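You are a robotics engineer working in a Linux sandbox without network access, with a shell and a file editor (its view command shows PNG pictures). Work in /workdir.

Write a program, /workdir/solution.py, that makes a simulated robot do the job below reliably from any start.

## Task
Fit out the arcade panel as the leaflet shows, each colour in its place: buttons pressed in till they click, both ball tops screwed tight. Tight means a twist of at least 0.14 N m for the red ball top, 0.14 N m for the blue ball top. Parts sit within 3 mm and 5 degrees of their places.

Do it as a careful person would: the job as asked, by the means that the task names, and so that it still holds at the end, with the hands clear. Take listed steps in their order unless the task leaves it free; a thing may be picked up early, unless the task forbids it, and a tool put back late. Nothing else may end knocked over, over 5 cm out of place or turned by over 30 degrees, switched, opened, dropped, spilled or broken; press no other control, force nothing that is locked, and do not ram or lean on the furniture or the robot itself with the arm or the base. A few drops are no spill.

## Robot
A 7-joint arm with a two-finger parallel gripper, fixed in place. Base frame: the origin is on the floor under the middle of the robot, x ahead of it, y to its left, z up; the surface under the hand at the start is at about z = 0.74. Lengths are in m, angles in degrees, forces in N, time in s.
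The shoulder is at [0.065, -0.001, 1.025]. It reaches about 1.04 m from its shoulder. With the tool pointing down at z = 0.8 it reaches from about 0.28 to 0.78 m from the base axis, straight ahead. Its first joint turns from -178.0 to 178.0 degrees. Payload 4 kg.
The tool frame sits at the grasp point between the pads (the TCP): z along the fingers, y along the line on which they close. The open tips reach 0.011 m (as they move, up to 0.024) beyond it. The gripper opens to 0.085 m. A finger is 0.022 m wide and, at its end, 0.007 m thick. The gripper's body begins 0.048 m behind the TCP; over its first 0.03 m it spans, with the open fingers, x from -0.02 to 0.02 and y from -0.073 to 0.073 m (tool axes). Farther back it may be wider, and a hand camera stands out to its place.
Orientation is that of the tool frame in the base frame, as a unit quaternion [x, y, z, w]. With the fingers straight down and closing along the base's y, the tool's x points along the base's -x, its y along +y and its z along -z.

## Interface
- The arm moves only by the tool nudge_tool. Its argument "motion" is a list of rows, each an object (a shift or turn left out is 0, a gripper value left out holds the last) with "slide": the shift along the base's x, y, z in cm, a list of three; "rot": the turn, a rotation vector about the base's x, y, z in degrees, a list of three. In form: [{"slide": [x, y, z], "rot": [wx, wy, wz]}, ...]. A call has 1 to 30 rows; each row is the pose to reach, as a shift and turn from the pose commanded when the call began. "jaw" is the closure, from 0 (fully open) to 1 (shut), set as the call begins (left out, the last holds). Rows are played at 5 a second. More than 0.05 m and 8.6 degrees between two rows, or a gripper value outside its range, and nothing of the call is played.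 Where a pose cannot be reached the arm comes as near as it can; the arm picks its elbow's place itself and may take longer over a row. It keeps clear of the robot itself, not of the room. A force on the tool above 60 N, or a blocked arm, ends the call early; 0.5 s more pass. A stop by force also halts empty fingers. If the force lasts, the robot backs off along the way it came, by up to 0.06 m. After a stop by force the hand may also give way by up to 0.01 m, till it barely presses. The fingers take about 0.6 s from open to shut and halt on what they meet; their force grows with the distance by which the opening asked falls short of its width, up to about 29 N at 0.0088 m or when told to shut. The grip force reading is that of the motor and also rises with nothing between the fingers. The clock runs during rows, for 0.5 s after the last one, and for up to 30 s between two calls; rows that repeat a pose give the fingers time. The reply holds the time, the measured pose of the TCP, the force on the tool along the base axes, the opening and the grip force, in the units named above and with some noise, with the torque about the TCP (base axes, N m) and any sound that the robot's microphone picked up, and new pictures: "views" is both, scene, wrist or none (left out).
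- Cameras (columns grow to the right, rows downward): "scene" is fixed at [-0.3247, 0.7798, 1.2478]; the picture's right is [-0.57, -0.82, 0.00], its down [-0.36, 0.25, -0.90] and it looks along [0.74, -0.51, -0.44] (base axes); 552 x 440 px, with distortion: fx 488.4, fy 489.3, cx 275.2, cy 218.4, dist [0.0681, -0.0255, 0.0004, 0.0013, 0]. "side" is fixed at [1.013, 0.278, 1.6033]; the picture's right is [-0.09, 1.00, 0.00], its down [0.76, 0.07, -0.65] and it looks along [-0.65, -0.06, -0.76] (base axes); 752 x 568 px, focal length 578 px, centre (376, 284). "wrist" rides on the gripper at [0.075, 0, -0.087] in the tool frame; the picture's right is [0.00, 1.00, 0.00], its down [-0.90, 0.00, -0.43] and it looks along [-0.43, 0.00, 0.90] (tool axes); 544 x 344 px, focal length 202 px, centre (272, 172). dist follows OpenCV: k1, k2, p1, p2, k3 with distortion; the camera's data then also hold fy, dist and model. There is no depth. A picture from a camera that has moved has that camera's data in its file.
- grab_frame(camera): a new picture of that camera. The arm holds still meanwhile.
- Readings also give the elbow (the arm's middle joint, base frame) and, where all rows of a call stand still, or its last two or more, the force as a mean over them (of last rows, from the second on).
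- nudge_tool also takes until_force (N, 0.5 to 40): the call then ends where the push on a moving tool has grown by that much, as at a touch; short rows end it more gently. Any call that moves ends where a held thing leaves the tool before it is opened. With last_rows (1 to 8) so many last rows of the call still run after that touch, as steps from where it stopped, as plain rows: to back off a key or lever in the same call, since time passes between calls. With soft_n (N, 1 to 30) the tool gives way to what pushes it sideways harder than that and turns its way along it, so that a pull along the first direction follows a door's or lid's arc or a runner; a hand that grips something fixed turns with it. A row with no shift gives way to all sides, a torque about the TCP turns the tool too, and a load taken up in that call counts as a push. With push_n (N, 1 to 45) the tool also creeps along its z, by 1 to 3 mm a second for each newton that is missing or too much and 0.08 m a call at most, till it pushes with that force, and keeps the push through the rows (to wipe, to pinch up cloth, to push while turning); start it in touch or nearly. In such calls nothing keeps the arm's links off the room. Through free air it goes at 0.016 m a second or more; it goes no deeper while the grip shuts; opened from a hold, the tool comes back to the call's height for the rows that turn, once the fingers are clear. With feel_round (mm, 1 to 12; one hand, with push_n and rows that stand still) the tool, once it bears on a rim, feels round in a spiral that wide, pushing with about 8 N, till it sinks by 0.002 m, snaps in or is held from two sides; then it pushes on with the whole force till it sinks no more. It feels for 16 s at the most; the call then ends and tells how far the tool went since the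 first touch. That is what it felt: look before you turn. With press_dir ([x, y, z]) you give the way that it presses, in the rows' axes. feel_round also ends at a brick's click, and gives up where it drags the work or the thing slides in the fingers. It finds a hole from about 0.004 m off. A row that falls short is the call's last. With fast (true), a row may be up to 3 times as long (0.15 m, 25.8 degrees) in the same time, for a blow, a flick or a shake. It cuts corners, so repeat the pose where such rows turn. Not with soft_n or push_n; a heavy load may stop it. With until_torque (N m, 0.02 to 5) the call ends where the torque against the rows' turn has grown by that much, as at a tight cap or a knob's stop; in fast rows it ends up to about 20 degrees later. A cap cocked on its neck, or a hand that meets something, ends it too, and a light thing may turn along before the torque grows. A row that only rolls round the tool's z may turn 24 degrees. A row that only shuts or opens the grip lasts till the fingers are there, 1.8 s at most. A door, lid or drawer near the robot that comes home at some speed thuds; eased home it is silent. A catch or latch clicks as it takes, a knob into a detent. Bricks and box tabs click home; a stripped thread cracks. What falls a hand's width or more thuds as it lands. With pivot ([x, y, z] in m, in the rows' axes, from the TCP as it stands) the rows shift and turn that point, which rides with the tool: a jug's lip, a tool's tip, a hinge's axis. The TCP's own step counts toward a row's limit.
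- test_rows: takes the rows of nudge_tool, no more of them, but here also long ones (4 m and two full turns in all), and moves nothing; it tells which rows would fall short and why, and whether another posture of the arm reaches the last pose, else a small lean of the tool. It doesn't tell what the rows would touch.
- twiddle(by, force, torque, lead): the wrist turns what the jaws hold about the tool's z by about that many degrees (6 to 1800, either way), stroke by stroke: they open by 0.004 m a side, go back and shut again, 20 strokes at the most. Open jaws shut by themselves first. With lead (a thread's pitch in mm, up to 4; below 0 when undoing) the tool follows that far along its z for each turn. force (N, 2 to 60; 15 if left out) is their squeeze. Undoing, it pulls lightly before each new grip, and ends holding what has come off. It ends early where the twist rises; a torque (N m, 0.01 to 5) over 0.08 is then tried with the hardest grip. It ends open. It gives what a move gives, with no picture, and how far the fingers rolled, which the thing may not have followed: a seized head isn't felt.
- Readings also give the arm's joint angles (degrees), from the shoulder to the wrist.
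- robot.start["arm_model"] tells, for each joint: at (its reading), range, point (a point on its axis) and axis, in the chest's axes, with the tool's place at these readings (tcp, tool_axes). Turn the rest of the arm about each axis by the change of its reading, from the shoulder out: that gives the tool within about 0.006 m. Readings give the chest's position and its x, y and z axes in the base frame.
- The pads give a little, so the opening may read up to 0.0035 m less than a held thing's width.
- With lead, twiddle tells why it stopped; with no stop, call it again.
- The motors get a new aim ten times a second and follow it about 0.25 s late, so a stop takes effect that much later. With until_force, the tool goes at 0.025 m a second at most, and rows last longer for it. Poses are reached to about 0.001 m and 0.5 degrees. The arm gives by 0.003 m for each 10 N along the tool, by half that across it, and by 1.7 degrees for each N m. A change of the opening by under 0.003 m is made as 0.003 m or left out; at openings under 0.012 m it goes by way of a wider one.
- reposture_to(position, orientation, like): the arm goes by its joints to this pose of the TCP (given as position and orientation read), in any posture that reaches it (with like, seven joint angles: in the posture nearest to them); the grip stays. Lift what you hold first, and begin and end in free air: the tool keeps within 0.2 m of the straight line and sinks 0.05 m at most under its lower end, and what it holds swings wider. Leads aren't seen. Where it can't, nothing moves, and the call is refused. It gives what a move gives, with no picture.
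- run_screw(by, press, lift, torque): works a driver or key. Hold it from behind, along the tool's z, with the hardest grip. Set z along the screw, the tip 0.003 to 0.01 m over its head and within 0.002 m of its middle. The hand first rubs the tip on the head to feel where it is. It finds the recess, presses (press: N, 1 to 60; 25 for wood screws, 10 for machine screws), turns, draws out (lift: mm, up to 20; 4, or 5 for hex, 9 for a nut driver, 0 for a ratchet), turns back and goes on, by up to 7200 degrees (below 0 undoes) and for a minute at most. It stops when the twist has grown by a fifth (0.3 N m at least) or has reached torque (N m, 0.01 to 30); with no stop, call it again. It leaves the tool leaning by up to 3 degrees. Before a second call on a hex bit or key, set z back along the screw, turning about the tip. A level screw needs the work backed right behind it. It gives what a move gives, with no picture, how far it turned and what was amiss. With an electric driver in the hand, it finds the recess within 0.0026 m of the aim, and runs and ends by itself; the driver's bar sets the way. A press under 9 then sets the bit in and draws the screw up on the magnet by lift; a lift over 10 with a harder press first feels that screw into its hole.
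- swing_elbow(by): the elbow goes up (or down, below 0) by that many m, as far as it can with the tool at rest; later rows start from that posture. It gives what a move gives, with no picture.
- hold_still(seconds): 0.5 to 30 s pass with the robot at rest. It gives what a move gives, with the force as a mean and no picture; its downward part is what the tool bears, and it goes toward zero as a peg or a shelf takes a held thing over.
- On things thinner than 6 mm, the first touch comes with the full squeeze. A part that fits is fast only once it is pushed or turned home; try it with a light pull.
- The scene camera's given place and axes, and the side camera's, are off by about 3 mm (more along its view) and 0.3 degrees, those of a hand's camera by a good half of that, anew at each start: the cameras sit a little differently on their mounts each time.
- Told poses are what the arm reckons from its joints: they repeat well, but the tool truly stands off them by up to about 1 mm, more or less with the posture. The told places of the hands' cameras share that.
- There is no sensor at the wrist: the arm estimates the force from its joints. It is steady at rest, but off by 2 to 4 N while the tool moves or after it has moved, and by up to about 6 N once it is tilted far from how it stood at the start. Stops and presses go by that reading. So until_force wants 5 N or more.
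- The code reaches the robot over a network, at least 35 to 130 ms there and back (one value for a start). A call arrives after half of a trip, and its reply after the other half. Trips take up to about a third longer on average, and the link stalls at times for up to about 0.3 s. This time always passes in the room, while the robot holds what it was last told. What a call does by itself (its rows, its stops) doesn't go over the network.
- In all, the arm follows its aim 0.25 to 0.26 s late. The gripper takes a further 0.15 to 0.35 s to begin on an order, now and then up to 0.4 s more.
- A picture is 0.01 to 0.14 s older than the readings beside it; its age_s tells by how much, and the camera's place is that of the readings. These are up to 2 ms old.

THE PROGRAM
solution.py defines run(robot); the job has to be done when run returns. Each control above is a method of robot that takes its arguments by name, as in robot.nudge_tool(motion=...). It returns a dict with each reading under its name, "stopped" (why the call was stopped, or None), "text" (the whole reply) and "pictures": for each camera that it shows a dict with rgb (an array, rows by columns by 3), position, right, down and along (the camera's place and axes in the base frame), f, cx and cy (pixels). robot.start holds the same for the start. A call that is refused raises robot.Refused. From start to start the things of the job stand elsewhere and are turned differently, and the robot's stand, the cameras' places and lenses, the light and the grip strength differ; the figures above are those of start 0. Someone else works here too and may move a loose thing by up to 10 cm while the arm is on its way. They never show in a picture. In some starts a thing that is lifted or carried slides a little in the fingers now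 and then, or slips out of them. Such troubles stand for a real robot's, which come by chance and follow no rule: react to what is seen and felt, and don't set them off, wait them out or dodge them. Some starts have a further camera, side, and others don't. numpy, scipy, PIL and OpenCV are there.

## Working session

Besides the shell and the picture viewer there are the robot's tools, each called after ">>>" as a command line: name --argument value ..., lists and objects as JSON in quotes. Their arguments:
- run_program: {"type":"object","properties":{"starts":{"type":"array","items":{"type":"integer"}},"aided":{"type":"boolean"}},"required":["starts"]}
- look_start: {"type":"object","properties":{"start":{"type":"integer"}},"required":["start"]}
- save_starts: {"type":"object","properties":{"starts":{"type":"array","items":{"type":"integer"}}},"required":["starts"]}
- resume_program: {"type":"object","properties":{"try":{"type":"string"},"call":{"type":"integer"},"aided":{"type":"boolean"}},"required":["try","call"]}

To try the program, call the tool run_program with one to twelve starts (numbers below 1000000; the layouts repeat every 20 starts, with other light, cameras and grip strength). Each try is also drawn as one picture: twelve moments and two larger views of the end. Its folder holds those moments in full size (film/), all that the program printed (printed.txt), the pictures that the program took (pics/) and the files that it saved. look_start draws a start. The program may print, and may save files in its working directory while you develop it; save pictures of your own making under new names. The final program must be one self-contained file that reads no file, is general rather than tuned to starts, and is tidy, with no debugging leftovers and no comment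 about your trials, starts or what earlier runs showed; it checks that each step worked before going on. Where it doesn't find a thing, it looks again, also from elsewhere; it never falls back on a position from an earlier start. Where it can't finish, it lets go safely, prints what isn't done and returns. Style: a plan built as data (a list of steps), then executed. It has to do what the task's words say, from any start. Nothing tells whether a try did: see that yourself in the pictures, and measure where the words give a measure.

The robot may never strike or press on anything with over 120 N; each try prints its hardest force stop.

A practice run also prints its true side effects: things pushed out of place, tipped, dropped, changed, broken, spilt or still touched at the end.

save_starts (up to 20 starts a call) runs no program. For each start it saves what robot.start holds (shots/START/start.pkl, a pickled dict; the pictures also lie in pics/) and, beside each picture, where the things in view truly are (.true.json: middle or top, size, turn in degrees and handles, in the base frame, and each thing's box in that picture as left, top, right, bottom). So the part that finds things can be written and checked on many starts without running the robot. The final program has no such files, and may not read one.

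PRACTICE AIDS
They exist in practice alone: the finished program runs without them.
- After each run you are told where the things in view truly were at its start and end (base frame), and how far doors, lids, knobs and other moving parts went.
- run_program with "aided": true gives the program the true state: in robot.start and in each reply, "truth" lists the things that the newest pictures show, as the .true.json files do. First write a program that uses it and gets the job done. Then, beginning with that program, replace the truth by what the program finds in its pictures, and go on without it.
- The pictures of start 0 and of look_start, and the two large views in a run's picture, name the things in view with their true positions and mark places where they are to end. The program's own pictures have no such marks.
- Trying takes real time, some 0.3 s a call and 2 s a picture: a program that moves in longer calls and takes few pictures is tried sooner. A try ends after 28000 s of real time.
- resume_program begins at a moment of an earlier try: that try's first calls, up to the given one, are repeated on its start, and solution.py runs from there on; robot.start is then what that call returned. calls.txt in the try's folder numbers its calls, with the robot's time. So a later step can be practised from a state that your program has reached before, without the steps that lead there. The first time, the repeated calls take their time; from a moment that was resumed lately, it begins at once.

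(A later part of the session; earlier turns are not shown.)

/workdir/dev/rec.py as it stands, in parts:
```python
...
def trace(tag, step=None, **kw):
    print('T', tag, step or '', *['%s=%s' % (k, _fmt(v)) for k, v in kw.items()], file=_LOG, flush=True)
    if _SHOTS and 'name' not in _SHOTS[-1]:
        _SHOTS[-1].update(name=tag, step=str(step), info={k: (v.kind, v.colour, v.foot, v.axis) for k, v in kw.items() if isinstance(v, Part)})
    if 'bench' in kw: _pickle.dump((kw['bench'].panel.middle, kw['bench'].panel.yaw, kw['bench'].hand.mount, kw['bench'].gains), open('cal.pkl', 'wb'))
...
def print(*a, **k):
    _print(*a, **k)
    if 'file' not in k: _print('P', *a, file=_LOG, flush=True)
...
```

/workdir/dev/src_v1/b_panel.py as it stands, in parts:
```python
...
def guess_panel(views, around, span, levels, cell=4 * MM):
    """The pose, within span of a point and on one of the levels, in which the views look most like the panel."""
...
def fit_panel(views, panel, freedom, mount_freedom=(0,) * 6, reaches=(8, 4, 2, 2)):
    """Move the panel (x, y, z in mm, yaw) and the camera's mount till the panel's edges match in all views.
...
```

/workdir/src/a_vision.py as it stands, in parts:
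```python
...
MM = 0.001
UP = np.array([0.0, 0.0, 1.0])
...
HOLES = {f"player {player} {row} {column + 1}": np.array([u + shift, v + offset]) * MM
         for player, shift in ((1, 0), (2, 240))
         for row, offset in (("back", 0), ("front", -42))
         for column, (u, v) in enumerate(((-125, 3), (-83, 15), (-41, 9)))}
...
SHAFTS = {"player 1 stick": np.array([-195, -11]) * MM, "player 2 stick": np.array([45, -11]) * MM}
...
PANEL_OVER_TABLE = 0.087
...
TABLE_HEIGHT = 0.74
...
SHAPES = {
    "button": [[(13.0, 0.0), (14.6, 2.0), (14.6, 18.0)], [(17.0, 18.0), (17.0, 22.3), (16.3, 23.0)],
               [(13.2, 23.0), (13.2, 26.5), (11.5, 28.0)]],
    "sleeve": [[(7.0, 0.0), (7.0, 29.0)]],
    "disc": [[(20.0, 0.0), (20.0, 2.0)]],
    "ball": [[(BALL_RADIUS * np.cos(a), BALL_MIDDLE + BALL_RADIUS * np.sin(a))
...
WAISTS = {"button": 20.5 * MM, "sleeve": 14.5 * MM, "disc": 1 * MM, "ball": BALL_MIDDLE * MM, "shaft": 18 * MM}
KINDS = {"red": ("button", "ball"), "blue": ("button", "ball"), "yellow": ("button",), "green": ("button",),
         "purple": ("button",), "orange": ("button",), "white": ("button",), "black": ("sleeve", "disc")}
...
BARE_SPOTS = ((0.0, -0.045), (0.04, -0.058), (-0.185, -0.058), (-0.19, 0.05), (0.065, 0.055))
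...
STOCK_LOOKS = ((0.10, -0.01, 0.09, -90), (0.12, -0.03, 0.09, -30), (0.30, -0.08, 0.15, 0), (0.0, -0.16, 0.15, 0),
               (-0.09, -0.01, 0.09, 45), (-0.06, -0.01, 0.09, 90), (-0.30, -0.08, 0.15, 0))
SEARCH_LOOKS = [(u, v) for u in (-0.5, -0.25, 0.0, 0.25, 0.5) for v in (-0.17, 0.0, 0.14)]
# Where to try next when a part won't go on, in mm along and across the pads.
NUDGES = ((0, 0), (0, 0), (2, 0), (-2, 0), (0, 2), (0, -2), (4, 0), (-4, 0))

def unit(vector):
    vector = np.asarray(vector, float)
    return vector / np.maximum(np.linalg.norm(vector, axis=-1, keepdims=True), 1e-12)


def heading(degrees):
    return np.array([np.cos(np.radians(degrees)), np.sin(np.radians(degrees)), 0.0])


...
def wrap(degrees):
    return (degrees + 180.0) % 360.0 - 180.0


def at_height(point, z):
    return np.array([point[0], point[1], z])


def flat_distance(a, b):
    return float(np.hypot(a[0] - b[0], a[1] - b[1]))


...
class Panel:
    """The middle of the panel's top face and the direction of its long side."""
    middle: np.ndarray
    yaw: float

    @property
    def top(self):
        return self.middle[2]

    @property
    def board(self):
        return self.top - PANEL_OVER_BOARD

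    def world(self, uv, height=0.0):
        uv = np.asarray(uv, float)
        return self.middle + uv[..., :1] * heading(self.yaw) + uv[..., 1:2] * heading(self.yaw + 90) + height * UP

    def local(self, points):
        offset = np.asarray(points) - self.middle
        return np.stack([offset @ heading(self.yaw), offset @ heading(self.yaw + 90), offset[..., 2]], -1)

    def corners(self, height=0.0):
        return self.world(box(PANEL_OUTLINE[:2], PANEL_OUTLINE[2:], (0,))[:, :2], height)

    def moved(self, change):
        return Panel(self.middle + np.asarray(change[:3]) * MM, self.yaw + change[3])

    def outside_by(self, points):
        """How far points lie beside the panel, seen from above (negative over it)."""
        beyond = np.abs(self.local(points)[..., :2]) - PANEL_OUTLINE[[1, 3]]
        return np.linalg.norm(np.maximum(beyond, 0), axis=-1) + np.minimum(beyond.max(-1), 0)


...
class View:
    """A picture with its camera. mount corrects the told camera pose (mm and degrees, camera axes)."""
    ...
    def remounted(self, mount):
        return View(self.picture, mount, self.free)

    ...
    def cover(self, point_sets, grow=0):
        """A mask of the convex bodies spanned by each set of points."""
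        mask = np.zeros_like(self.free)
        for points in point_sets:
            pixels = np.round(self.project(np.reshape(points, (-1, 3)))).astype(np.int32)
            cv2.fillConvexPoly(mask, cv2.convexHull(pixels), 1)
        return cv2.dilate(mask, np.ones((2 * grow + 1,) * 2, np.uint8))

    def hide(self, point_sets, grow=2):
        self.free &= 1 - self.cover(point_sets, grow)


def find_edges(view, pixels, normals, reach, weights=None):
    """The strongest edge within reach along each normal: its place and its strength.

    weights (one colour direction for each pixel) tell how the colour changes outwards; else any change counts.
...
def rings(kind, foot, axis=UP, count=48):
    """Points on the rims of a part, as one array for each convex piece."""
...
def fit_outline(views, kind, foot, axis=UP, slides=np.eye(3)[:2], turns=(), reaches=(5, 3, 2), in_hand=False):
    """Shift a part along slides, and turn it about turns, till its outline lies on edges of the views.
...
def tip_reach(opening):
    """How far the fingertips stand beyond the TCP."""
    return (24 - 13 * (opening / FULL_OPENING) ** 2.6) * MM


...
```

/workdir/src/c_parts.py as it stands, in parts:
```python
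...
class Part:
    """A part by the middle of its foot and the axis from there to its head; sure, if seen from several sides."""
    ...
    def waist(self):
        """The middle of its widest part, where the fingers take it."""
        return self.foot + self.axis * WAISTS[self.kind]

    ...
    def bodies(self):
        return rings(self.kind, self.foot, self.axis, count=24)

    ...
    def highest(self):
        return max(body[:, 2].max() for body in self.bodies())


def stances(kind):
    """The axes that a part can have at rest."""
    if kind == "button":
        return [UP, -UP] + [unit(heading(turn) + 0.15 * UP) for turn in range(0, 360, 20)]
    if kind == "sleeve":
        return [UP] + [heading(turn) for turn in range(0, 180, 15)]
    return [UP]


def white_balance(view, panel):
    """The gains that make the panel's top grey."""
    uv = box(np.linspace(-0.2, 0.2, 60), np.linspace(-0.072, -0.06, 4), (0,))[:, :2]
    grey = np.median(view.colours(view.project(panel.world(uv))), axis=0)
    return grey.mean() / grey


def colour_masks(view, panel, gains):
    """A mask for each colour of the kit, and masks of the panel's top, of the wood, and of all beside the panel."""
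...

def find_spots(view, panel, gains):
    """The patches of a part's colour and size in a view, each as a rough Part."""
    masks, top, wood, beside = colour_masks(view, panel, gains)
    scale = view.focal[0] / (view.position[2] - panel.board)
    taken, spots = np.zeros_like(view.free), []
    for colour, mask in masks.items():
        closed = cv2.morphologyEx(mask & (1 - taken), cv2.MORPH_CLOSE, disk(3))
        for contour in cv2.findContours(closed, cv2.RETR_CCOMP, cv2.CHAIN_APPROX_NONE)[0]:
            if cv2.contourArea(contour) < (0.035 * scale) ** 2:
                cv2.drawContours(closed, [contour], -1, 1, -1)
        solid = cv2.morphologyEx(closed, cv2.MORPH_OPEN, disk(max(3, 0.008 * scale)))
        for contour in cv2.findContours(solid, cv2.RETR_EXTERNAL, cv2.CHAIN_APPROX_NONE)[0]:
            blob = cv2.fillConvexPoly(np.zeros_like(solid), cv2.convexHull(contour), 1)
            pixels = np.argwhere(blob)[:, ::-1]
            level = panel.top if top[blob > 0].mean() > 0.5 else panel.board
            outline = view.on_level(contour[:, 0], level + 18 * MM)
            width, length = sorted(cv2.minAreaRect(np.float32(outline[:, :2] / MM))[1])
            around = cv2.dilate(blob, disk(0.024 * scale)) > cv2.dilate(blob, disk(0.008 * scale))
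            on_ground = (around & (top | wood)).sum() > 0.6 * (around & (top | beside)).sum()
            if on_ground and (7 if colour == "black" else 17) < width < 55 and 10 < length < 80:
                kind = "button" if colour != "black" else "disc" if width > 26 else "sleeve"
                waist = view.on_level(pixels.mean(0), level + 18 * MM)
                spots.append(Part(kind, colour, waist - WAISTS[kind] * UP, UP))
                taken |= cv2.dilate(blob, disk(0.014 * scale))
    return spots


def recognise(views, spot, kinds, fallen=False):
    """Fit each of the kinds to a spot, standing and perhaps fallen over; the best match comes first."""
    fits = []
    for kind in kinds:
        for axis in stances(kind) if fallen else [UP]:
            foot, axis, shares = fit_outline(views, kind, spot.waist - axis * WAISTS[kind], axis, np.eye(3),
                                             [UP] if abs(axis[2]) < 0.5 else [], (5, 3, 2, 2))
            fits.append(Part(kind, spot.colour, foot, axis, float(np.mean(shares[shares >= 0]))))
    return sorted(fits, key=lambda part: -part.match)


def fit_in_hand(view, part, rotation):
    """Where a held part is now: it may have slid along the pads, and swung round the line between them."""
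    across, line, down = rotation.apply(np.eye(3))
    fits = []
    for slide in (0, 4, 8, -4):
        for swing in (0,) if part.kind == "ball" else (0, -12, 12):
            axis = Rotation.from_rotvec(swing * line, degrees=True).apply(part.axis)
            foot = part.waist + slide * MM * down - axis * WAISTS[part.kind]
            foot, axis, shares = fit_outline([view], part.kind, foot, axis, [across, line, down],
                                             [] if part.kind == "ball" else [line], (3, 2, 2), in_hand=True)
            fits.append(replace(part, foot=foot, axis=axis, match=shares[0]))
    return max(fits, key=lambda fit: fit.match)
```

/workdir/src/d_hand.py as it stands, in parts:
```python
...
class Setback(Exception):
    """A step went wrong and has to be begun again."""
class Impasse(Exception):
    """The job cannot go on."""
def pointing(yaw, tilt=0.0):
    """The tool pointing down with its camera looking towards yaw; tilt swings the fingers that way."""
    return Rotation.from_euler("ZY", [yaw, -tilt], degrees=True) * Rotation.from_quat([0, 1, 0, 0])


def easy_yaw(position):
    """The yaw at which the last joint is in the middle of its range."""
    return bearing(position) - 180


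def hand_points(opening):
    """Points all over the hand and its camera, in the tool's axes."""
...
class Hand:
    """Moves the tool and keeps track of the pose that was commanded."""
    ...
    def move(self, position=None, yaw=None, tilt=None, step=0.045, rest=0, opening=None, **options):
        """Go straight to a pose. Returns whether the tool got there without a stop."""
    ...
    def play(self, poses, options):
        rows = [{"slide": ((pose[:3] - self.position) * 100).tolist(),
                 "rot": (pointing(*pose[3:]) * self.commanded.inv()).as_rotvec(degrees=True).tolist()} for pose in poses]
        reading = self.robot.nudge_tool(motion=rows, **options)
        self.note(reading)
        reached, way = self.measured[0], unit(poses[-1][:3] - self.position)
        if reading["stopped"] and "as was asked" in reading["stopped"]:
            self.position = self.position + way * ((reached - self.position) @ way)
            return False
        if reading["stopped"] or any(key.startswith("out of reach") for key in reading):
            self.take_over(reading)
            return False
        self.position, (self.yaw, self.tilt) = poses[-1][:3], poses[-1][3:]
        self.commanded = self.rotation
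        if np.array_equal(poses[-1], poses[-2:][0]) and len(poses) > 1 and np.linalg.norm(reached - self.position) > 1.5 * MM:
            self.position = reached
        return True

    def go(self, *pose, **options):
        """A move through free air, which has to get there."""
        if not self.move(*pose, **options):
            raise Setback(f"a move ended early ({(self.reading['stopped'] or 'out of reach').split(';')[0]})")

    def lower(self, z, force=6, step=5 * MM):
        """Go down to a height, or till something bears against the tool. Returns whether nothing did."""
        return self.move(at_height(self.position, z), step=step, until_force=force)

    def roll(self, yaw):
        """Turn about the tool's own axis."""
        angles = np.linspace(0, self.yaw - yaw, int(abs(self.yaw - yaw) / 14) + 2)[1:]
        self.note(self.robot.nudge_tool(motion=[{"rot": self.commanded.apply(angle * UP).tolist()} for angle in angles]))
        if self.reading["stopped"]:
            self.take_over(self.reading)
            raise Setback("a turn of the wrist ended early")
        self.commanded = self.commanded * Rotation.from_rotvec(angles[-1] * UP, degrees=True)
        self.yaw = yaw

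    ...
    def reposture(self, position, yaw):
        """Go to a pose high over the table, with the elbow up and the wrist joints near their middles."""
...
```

```bash
cd /workdir && cat dev/e6.py; cat runs/006_start0/printed.txt | cut -c1-220 | head -30; grep -h "stopped in row" runs/011_*/log.txt | grep -o "stopped in row [0-9]*: [a-z ]*" | sed 's/row [0-9]*/row/' | sort | uniq -c;  grep -oh "{'[a-z ,]*':" runs/011_*/log.txt | sort | uniq -c
```

```text
def Pn(u,v,z): return B(-0.0002+u/1000,0.1553+v/1000,0.827+z/1000)
def Bd(u,v,z): return B(-0.0002+u/1000,v/1000,0.757+z/1000)
def run(robot):
    a = Arm(robot); a.log=lambda tag: None
    t0=time.time()
    home(a,Pn(0,-50,220),down(-135),[45,25,0,75,0,80,0])
    def at(name,p,y,tilt=0,**kw):
        a.move(p,down(y,tilt),hold=1,**kw); a.snap(name); print(name,a.r['time'],round(time.time()-t0),a.r['stopped'],a.r['joint angles'])
    at('over',Pn(0,-50,220),-135)
    at('leaf',Pn(0,0,260),-135,-45)
    at('right',Pn(300,-80,170),-135)
    at('cal0',Pn(120,-30,90),-135)
    at('cal1',Pn(100,-10,90),-225)
    at('cal2',Pn(-60,-30,90),-180)
    at('cal3',Pn(-90,-10,90),-90)
    at('cal4',Pn(-60,-10,90),-45)
    at('left',Pn(-300,-80,170),-135)
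    at('white',Bd(-300,71,105),-45,jaw=jaw(0.05))
    a.move(Bd(-300,0,150))
    at('ball',Bd(-221,-10,90),-135)
    at('sleeve',Bd(-89,-10,90),-135,jaw=jaw(0.035))
    a.move(Bd(-89,0,160),jaw=1.0)
    a.move(Pn(0,-45,60)); a.move(Pn(0,-45,35)); a.move(Pn(0,-45,14),step=0.001,until_force=5); print('touch',a.r['position'][2]-0.827,a.r['contact_force'])
    a.move(Pn(0,-45,60),hold=1); a.snap('closed')
reposture t=5.4 p [  -0.1  156.6 1049.7] err [-0.3 -0.2 -0.3] F [1.0, 1.5, -1.0] T [-0.12, 0.28, 0.18] open 0.0851 gf 0.0  
 t=7.4 p [ -0.5  -1.1 846.5] err [-1.  -0.5 -0.5] F [2.5, 1.0, 0.1] T [-0.21, 0.51, 0.17] open 0.0499 gf 0.1  
 t=8.6 p [ -0.3  -0.1 791.6] err [-0.2 -0.  -0.4] F [0.3, 0.7, 0.8] T [-0.16, 0.16, 0.25] open 0.0504 gf 0.0  
 t=10.0 p [ -0.3  -0.1 791.7] err [-0.2 -0.  -0.3] F [0.5, 0.5, 0.9] T [-0.13, 0.18, 0.25] open 0.0336 gf 28.3  {'mean force': [0.44, 0.54, 0.75]}
 t=11.2 p [ -0.4  -0.1 897.2] err [-0.2  0.1  0.2] F [0.6, 1.2, -1.4] T [-0.09, 0.07, 0.03] open 0.0336 gf 29.0  
 t=12.9 p [-125.7  117.   886.6] err [ 0.2  0.8 -0.4] F [0.6, 1.3, 0.2] T [-0.18, 0.16, 0.23] open 0.0336 gf 28.6  
 t=13.9 p [-124.5  115.5  866.1] err [-0.7 -0.4  0.1] F [1.3, 1.9, 0.3] T [-0.29, 0.19, 0.19] open 0.0336 gf 28.7  
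X button off 1 t=15.7 p [-124.5  116.6  856. ] err [-0.   0.4  0. ] F [1.1, 2.0, -0.8] T [-0.2, 0.24, 0.09] open 0.0336 gf 29.0  
 t=16.5 p [-124.2  115.6  867.3] err [-0.5 -0.5  0.3] F [1.3, 0.6, -1.5] T [-0.03, 0.23, 0.28] open 0.0336 gf 28.5  
 t=17.5 p [-123.4  115.6  866. ] err [-0.6 -0.4  0. ] F [1.2, 0.6, -1.5] T [-0.06, 0.29, 0.15] open 0.0336 gf 29.0  
X button off 2 t=19.3 p [-124.5  116.3  855.8] err [-0.9  0.9 -0.2] F [-0.7, 2.4, 1.0] T [-0.15, 0.24, 0.17] open 0.0336 gf 29.5  
 t=20.1 p [-123.1  115.9  866.4] err [-0.2 -0.4 -0.6] F [1.6, 0.6, -1.9] T [-0.04, 0.48, 0.14] open 0.0336 gf 28.3  
 t=21.1 p [-122.2  116.5  865.5] err [ 0.2  0.2 -0.5] F [1.1, 0.6, -1.2] T [-0.08, 0.28, 0.15] open 0.0336 gf 28.6  
X button off 3 t=22.8 p [-122.3  116.3  861.9] err [-0.   0.1  5.9] F [1.2, 0.2, -0.4] T [0.09, 0.2, 0.12] open 0.0336 gf 28.5 stopped in row 6: the force on the tool changed by as much as was asked; the commanded pose n
 t=23.6 p [-122.2  116.2  867.3] err [-0.  -0.   0.3] F [1.2, 0.2, -0.7] T [-0.03, 0.28, 0.12] open 0.0336 gf 28.9  
 t=24.6 p [-121.3  116.5  866. ] err [0.1 0.2 0. ] F [0.8, 0.3, -0.2] T [-0.09, 0.11, 0.04] open 0.0336 gf 28.8  
X button off 4 t=26.4 p [-121.1  116.1  862.1] err [-0.  -0.2  6.1] F [0.8, 0.4, 0.7] T [-0.04, 0.31, 0.09] open 0.0336 gf 29.0 stopped in row 6: the force on the tool changed by as much as was asked; the commanded pose 
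 t=27.2 p [-121.1  117.   866.8] err [ 0.6  0.4 -0.2] F [0.7, 0.4, -1.0] T [-0.04, 0.2, 0.22] open 0.0336 gf 28.3  
 t=28.2 p [-124.8  116.2  865.1] err [ 0.2 -0.4 -0.9] F [1.9, -0.3, -1.0] T [-0.01, 0.52, 0.12] open 0.0336 gf 29.6  
X button in t=29.9 p [-125.   116.4  855.4] err [ 0.2 -0.1 -0.6] F [1.5, -0.1, 0.1] T [-0.11, 0.35, 0.13] open 0.0336 gf 29.0  
 t=31.1 p [-125.   116.4  855.4] err [ 0.2 -0.1 -0.6] F [1.4, -0.1, 0.3] T [-0.11, 0.34, 0.13] open 0.0392 gf 0.1  {'mean force': [1.44, -0.18, 0.18]}
 t=31.9 p [-124.9  116.3  887.1] err [ 0.2 -0.2  0.1] F [1.4, 0.8, -0.3] T [-0.2, 0.35, 0.15] open 0.0392 gf 0.1  
 t=33.2 p [-125.1  116.2  871.7] err [-0.  -0.2 -0.3] F [0.2, 0.8, -0.2] T [-0.14, 0.2, 0.1] open 0.0 gf 21.0  {'mean force': [0.5, 1.03, -0.29]}
X press t=35.8 p [-124.9  116.4  860.8] err [ 0.3 -0.2 13.8] F [0.0, -0.2, 0.9] T [-0.02, 0.12, 0.11] open 0.0 gf 19.2 stopped in row 9: the force on the tool changed by as much as was asked; the commanded pose now lies 
X still t=36.8 p [-124.9  116.6  860.8] err [0.1 0.2 0. ] F [0.2, 0.0, 0.3] T [0.03, 0.11, 0.11] open 0.0 gf 21.0  {'mean force': [0.17, -0.07, 0.29]}
 t=37.8 p [-125.2  115.6  927.1] err [-0.5 -0.5  0.1] F [1.8, -0.8, -0.5] T [0.3, 0.32, 0.11] open 0.0 gf 20.8  
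 t=39.2 p [-89.4  -0.6 926.3] err [-0.5 -0.3 -0.7] F [1.6, 1.3, 0.0] T [-0.34, 0.3, 0.18] open 0.0 gf 21.5  
 t=40.6 p [-89.7   0.1 846.6] err [-0.3  0.4 -0.4] F [0.0, 1.3, -1.5] T [-0.15, 0.07, 0.13] open 0.0347 gf 0.1  
 t=41.8 p [-89.8  -1.  798.3] err [-1.1 -0.3 -0.7] F [0.4, -0.8, -0.5] T [0.06, 0.22, 0.2] open 0.0347 gf 0.0  
sleeve t=43.4 p [-89.9  -0.1 798.4] err [-0.6  0.4 -0.6] F [0.5, -0.8, -0.7] T [0.04, 0.28, 0.17] open 0.0144 gf 28.8  {'mean force': [0.53, -0.81, -0.73]}
    199 stopped in row: the force on the tool changed by as much as was asked
     18 {'ball':
    102 {'button':
     16 {'disc':
    104 {'heard':
    901 {'jaw':
     16 {'sleeve':
```

```bash
cd /workdir && python3 - <<'EOF'
import re
def sub(path, old, new, count=1):
    s = open(path).read()
    assert old in s, (path, old)
    open(path, 'w').write(s.replace(old, new, count))

A, C, D = 'src/a_vision.py', 'src/c_parts.py', 'src/d_hand.py'
sub(A, '''KINDS = {"red"''', '''HEIGHTS = {kind: max(height for piece in pieces for _, height in piece) * MM for kind, pieces in SHAPES.items()}
# How high over the panel a part's foot is when it is home.
SEATS = {"button": -18 * MM, "sleeve": 0.0, "disc": 0.0, "ball": 30.5 * MM}
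KINDS = {"red"''')
sub(A, '''NUDGES = ((0, 0), (0, 0), (2, 0), (-2, 0), (0, 2), (0, -2), (4, 0), (-4, 0))''',
       '''NUDGES = ((0, 0), (0, 0), (1.5, 0), (-1.5, 0), (0, 1.5), (0, -1.5), (3.5, 0), (-3.5, 0))''')
sub(C, '''    @property
    def upright(self):
        return self.axis[2] > np.cos(np.radians(12))
''', '''    @property
    def middle(self):
        return self.foot + self.axis * HEIGHTS[self.kind] / 2

    @property
    def upright(self):
        return self.axis[2] > np.cos(np.radians(12))
''')
sub(C, '''        return [UP, -UP] + [unit(heading(turn) + 0.15 * UP) for turn in range(0, 360, 20)]''',
       '''        return [UP, -UP] + [unit(heading(turn) + rise * UP) for rise in (0.15, 1) for turn in range(0, 360, 20)]''')
s = open(C).read()
a, b = s.index('def recognise('), s.index('def fit_in_hand(')
s = s[:a] + '''def recognise(views, spot, fallen=False):
    """Fit each kind of a spot's colour to it, standing and perhaps fallen over; the best match comes first."""
    fits = []
    for kind in KINDS[spot.colour]:
        for axis in stances(kind) if fallen else [UP]:
            start = spot.middle - axis * HEIGHTS[kind] / 2 if fallen else spot.waist - axis * WAISTS[kind]
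            turns = [UP, unit(np.cross(UP, axis))] if abs(axis[2]) < 1 else []
            foot, axis, shares = fit_outline(views, kind, start, axis, np.eye(3), turns, (5, 3, 2, 2))
            fits.append(Part(kind, spot.colour, foot, axis, float(np.mean(shares[shares >= 0]))))
    return sorted(fits, key=lambda part: -part.match)


def meeting_point(origins, points):
    """The point nearest to the lines from each origin through its point; along a single line, the point itself."""
    across = [np.eye(3) * 1.001 - np.outer(line, line) for line in unit(np.subtract(points, origins))]
    return np.linalg.solve(sum(across), sum(weight @ point for weight, point in zip(across, points)))


''' + s[b:]
open(C, 'w').write(s)

sub(D, '''        if np.array_equal(poses[-1], poses[-2:][0]) and len(poses) > 1 and np.linalg.norm(reached - self.position) > 1.5 * MM:
            self.position = reached
''', '''        at_rest = len(poses) > 1 and np.array_equal(poses[-1], poses[-2])
        if at_rest and np.linalg.norm(reached - self.position) > 1.5 * MM:
            self.position = reached
''')
sub(D, '''    def lower(self, z, force=6, step=5 * MM):
        """Go down to a height, or till something bears against the tool. Returns whether nothing did."""
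        return self.move(at_height(self.position, z), step=step, until_force=force)
''', '''    def feel_to(self, z, force=6, step=5 * MM):
        """Go up or down to a height, or till something bears against the tool. Returns whether nothing did."""
        if self.move(at_height(self.position, z), step=step, until_force=force):
            return True
        if "as was asked" not in (self.reading["stopped"] or ""):
            raise self.setback()
        return False
''')
sub(D, '''            raise Setback(f"a move ended early ({(self.reading['stopped'] or 'out of reach').split(';')[0]})")
''', '''            raise self.setback()

    def setback(self):
        return Setback(f"a move ended early ({(self.reading['stopped'] or 'out of reach').split(';')[0]})")
''')
sub(D, '''            raise Setback("a turn of the wrist ended early")''', '''            raise self.setback()''')
sub(D, '''    @property
    def opening(self):''', '''    @property
    def height(self):
        return self.reading["position"][2]

    @property
    def opening(self):''')
EOF
cat > src/e_bench.py <<'EOF'


# ---------------------------------------------------------------- the bench

class Bench:
    """What is known of the panel and the parts, and the looks that keep it up to date."""

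    def __init__(self, robot):
        self.robot = robot
        self.hand = Hand(robot)
        self.panel = None
        self.gains = np.ones(3)
        self.loose = []
        self.dismissed = []
        self.done = []

    @property
    def home_yaw(self):
        """The yaw square to the panel with the camera on the side away from the robot."""
        easy = easy_yaw(self.panel.middle)
        return easy + wrap(2 * (self.panel.yaw - 90 - easy)) / 2

    @property
    def travel_height(self):
        return max(part.highest() for part in self.fixtures() + self.solid()) + 55 * MM

    def seated(self, step):
        """A step's part as it stands when it is home."""
        return Part(step.kind, step.colour, self.panel.world(step.place, SEATS[step.kind]), UP)

    def fixtures(self):
        """The shafts and the parts that are fitted."""
        shafts = [Part("shaft", "grey", self.panel.world(place), UP) for place in SHAFTS.values()]
        return shafts + [self.seated(step) for step in self.done]

    def solid(self):
        """The loose parts that are more than a doubtful patch."""
        return [part for part in self.loose if part.match > 0.3]

    def level_under(self, point):
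        return self.panel.top if self.panel.outside_by(point) < 0 else self.panel.board

    def look(self):
        """A view from the wrist in which the fixtures are masked out."""
        view = self.hand.view()
        for part in self.fixtures():
            view.hide(part.bodies()[1:] if part.kind == "button" else part.bodies())
        return view

    def travel(self, position, yaw, tilt=0.0, **options):
        """Go up clear of everything on the bench, then over to a pose."""
        hand = self.hand
        if hand.position[2] < self.travel_height - 2 * MM:
            hand.go(at_height(hand.position, self.travel_height))
        hand.go(position, yaw, tilt, rest=1, **options)

    def lookout(self, point, height, yaw):
        """The TCP's place, at a height, that brings the camera nearly over a point."""
        return at_height(point + (0.075 - 0.15 * (height + 0.087 - point[2])) * heading(yaw), height)

    def look_at(self, point, height, yaw, **options):
        self.travel(self.lookout(point, height, yaw), yaw, **options)
        return self.look()

    # ---- the panel

    def find_panel(self):
        """Find the panel roughly in the pictures at hand, and make sure of it from above."""
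        hand, level = self.hand, TABLE_HEIGHT + PANEL_OVER_TABLE
        pictures = self.robot.start["pictures"]
        fixed = [View(picture) for camera, picture in pictures.items() if camera != "wrist"]
        views = [hand.view()]
        for direction in (None, 0, 50, -50, 100, -100):
            if direction is not None:
                hand.reposture(at_height(0.45 * heading(direction), level + 0.35), direction - 180)
                fixed, views = [], views + [hand.view()]
            self.panel = guess_panel(fixed + views, (0.1, 0.0), 0.8, [level])
            if not 0.25 < np.hypot(*self.panel.middle[:2]) < 0.8:
                continue
            hand.reposture(self.panel.middle + 0.05 * heading(self.home_yaw) + 0.24 * UP, self.home_yaw)
            views.append(hand.view())
            guess = guess_panel(views[-1:], self.panel.middle, 0.1, level + np.arange(-0.03, 0.031, 0.015))
            self.panel, _, share = fit_panel(views[-1:], guess, (10, 10, 15, 2))
            if share > 0.5:
                return views[-1]
        raise Impasse("the panel was not found")

    def touch_panel(self):
        """The height of the panel's top, felt with the shut fingertips."""
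        hand, reach = self.hand, tip_reach(0.0)
        self.travel(at_height(self.panel.world(BARE_SPOTS[0]), self.travel_height), self.home_yaw, opening=0.0)
        hand.go(at_height(hand.position, self.panel.top + reach + 12 * MM))
        for _ in range(3):
            hand.feel_to(self.panel.top + reach - 12 * MM, force=5, step=1.5 * MM)
            top = hand.height - reach
            hand.go(hand.position + 8 * MM * UP)
            if abs(top - self.panel.top) < 6 * MM:
                return top
        raise Setback("the panel's top was not felt where it was seen")

    def calibrate(self):
        """Find the panel and calibrate the wrist camera on it. Returns the views that were taken for that."""
        views = [self.find_panel()]
        self.gains = white_balance(views[0], self.panel)
        lift, home = (self.touch_panel() - self.panel.top) / MM, self.home_yaw
        side = np.sign(heading(self.panel.yaw) @ heading(home + 90))
        for u, v, height, turn in STOCK_LOOKS:
            self.travel(self.panel.world((side * u, v), height), home + turn, opening=0.05)
            views.append(self.look())
        views = [view.remounted(np.array([0, 0.43, -0.9, 0, 0, 0]) * lift) for view in views]
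        panel, mount, share = fit_panel(views, self.panel.moved((0, 0, lift, 0)), (5, 5, 0, 1), (2, 2, 2, 0.3, 0.3, 0.3))
        if share < 0.45:
            raise Setback("the camera could not be calibrated on the panel")
        self.panel, self.hand.mount = panel, mount
        return [view.remounted(mount) for view in views]

    def take_stock(self):
        """Find the panel and the parts around it."""
        for _ in range(3):
            try:
                views = self.calibrate()
            except Setback as setback:
                print(f"{setback}; looking again")
                self.hand.move(at_height(self.hand.position, self.panel.top + 0.24))
                continue
            for view in views:
                self.note_parts(view, views)
            return
        raise Impasse("the panel could not be measured")

    def follow_panel(self, view):
        """The panel's place as a view from nearby has it, and whether that view agrees with what is known."""
        panel, _, share = fit_panel([view], self.panel, (0.5, 0.5, 0, 0.03), reaches=(4, 2))
        trace("follow", None, shift=self.panel.local(panel.middle), share=share)
        return (panel if share > 0.4 else self.panel), share > 0.55

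    def find_panel_again(self):
        """Look from high up whether the panel has been moved."""
        self.travel(self.panel.middle + 0.05 * heading(self.home_yaw) + 0.24 * UP, self.home_yaw)
        view = self.hand.view()
        guesses = [self.panel, guess_panel([view], self.panel.middle, 0.13, [self.panel.top])]
        panel, _, share = max((fit_panel([view], guess, (10, 10, 0, 2)) for guess in guesses), key=lambda fit: fit[2])
        if share > 0.3 and np.abs(panel.corners() - self.panel.corners()).max() > 2 * MM:
            self.panel = panel

    # ---- the loose parts

    def beside_panel(self, view, part):
        """The view without the panel where that can hide the part."""
        return view.without([self.panel.corners()], grow=1) if part.waist[2] < self.panel.top else view

    def spots(self, view):
        """The spots that a view shows from steeply enough above, less the open holes."""
        holes = self.panel.world(list(HOLES.values()))
        return [spot for spot in find_spots(view, self.panel, self.gains, holes) if unit(view.position - spot.waist)[2] > 0.6]

    def note_parts(self, view, views=(), sought=None):
        """Add the parts that a view shows and that aren't known yet; any spot of the sought colour counts."""
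        for spot in self.spots(view):
            if any(known.colour == spot.colour and flat_distance(known.middle, spot.middle) < 0.02
                   for known in self.loose + self.dismissed):
                continue
            best, *others = recognise([self.beside_panel(other, spot) for other in views or [view]], spot)
            if views and best.match > 0.45 and np.linalg.norm(best.waist - spot.waist) < 0.025:
                self.loose.append(replace(best, sure=all(best.match > other.match + 0.08 for other in others)))
            elif best.match > (0.4 if spot.colour in ("black", "white") else 0.15) or spot.colour == sought:
                self.loose.append(replace(spot, match=best.match))

    def study(self, rough):
        """Look at a doubtful part from three sides, to learn what it is and how it lies, or that it is none."""
        self.loose.remove(rough)
        self.dismissed.append(rough)
        height, yaw = self.travel_height + 0.02, easy_yaw(rough.middle)
        views, sightings = [], []
        for side in (90, 180, 270):
            position = self.lookout(rough.middle + 0.065 * heading(yaw + side), height, yaw)
            if self.room(position, yaw, 0.05) < 0 or not 0.22 < np.hypot(*position[:2]) < 0.75:
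                continue
            self.travel(position, yaw, opening=0.05)
            views.append(self.look())
            near = [spot.waist for spot in self.spots(views[-1])
                    if spot.colour == rough.colour and flat_distance(spot.waist, rough.middle) < 0.03]
            if near:
                sightings.append((views[-1].position, min(near, key=lambda point: flat_distance(point, rough.middle))))
        if not sightings:
            return
        spot = replace(rough, foot=rough.foot + meeting_point(*zip(*sightings)) - rough.middle)
        part = recognise([self.beside_panel(view, spot) for view in views], spot, fallen=True)[0]
        trace("study", None, rough=rough, spot=spot, part=part, seen=len(sightings))
        if part.match > 0.3 and all(np.linalg.norm(part.middle - known.middle) > 0.01 for known in self.loose if known.sure):
            self.dismissed.remove(rough)
            self.loose.append(replace(part, sure=True))

    def confirm(self, part, view):
        """Whether a view from above shows a part where it is thought to be, and in its colour."""
        foot, _, shares = fit_outline([self.beside_panel(view, part)], part.kind, part.foot, part.axis)
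        colours = {spot.colour for spot in self.spots(view) if flat_distance(spot.waist, part.middle) < 0.012}
        trace("A", None, part=part, moved=foot - part.foot, share=shares[0], colours=colours)
        if shares[0] < 0.3 or np.linalg.norm(foot - part.foot) > 5 * MM or (colours and part.colour not in colours):
            return False
        part.foot = foot
        return True

    def candidates(self, step):
        """The loose parts that are fit for a step, the nearest to its place first."""
        parts = [part for part in self.loose if part.sure and (part.kind, part.colour) == (step.kind, step.colour)]
        return sorted(parts, key=lambda part: flat_distance(part.waist, self.panel.world(step.place)))

    def search(self, step, near):
        """Look over the bench, outwards from a place, till one more part for a step is found."""
        count, self.dismissed = len(self.candidates(step)), []
        places = sorted(self.panel.world(SEARCH_LOOKS), key=lambda place: flat_distance(place, near))
        for place in [None, at_height(near, self.panel.top)] + places:
            try:
                if place is not None:
                    position = self.lookout(place, self.panel.top + 0.2, easy_yaw(place))
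                    position[:2] = unit(position[:2]) * np.clip(np.hypot(*position[:2]), 0.27, 0.68)
                    self.travel(position, easy_yaw(place), opening=0.05)
                    self.note_parts(self.look(), sought=step.colour)
                doubtful = [part for part in self.loose if part.colour == step.colour and not part.sure]
                for part in sorted(doubtful, key=lambda part: flat_distance(part.middle, near) - 0.5 * part.match):
                    self.study(part)
                    if len(self.candidates(step)) > count:
                        return
            except Setback:
                continue

    # ---- room for the hand

    def room(self, position, yaw, opening, leave_out=None, tilt=0.0):
        """The least gap between the hand in a pose and the panel, the parts and the leaflet behind the panel."""
        points = position + pointing(yaw, tilt).apply(hand_points(opening))
        beside = self.panel.outside_by(points)
        gaps = [np.where(beside < 0, points[:, 2] - self.panel.top + 0.008,
                         np.maximum(beside, points[:, 2] - self.panel.top)).min(),
                (0.13 + 0.5 * (points[:, 2] - self.panel.board) - self.panel.local(points)[:, 1]).min()]
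        for part in self.solid() + self.fixtures():
            if part is not leave_out and flat_distance(part.waist, position) < 0.3:
                for body in part.bodies():
                    middle = body.mean(0)
                    radius = np.linalg.norm(body[:, :2] - middle[:2], axis=1).max()
                    gaps.append(np.maximum(np.linalg.norm(points[:, :2] - middle[:2], axis=1) - radius,
                                           points[:, 2] - body[:, 2].max()).min())
        return min(gaps)

    def merit(self, position, yaw, opening, leave_out=None, tilt=0.0):
        """How good a pose of the hand is: first by its room, then by how little the wrist has to turn."""
        turn = abs(yaw - easy_yaw(position))
        if turn > 168:
            return -1.0
        return (min(self.room(position, yaw, opening, leave_out, tilt), 8 * MM) - 0.05 * MM * max(turn - 135, 0)
                - 0.004 * MM * (abs(yaw - self.hand.yaw) + 2 * abs(yaw - self.home_yaw)))

    def yaws(self):
        return self.home_yaw + np.arange(-180, 181, 15)
EOF
python3 - <<'EOF'
def sub(path, old, new, count=1):
    s = open(path).read()
    assert old in s, (path, old)
    open(path, 'w').write(s.replace(old, new, count))
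A, C = '/workdir/src/a_vision.py', '/workdir/src/c_parts.py'
sub(A, '''        self.free &= 1 - self.cover(point_sets, grow)
''', '''        self.free &= 1 - self.cover(point_sets, grow)

    def without(self, point_sets, grow=2):
        """A copy of the view in which bodies are hidden."""
        return View(self.picture, self.mount, self.free & (1 - self.cover(point_sets, grow)))
''')
sub(C, '''def find_spots(view, panel, gains):
    """The patches of a part's colour and size in a view, each as a rough Part."""
    masks, top, wood, beside = colour_masks(view, panel, gains)
''', '''def find_spots(view, panel, gains):
    """The patches of a part's colour and size in a view, each as a rough Part."""
    masks, top, wood, beside = colour_masks(view, panel, gains)
    holes = view.cover([rings("hole", panel.world(place))[0] for place in HOLES.values()], grow=1)
    masks = {colour: mask & (1 - holes) if colour == "black" else mask for colour, mask in masks.items()}
''')
sub('/workdir/src/e_bench.py', '''        """The spots that a view shows from steeply enough above, less the open holes."""
        holes = self.panel.world(list(HOLES.values()))
        return [spot for spot in find_spots(view, self.panel, self.gains, holes) if unit(view.position - spot.waist)[2] > 0.6]
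''', '''        """The spots that a view shows from steeply enough above."""
        return [spot for spot in find_spots(view, self.panel, self.gains) if unit(view.position - spot.waist)[2] > 0.6]
''')
EOF
```

```text
(no output)
```

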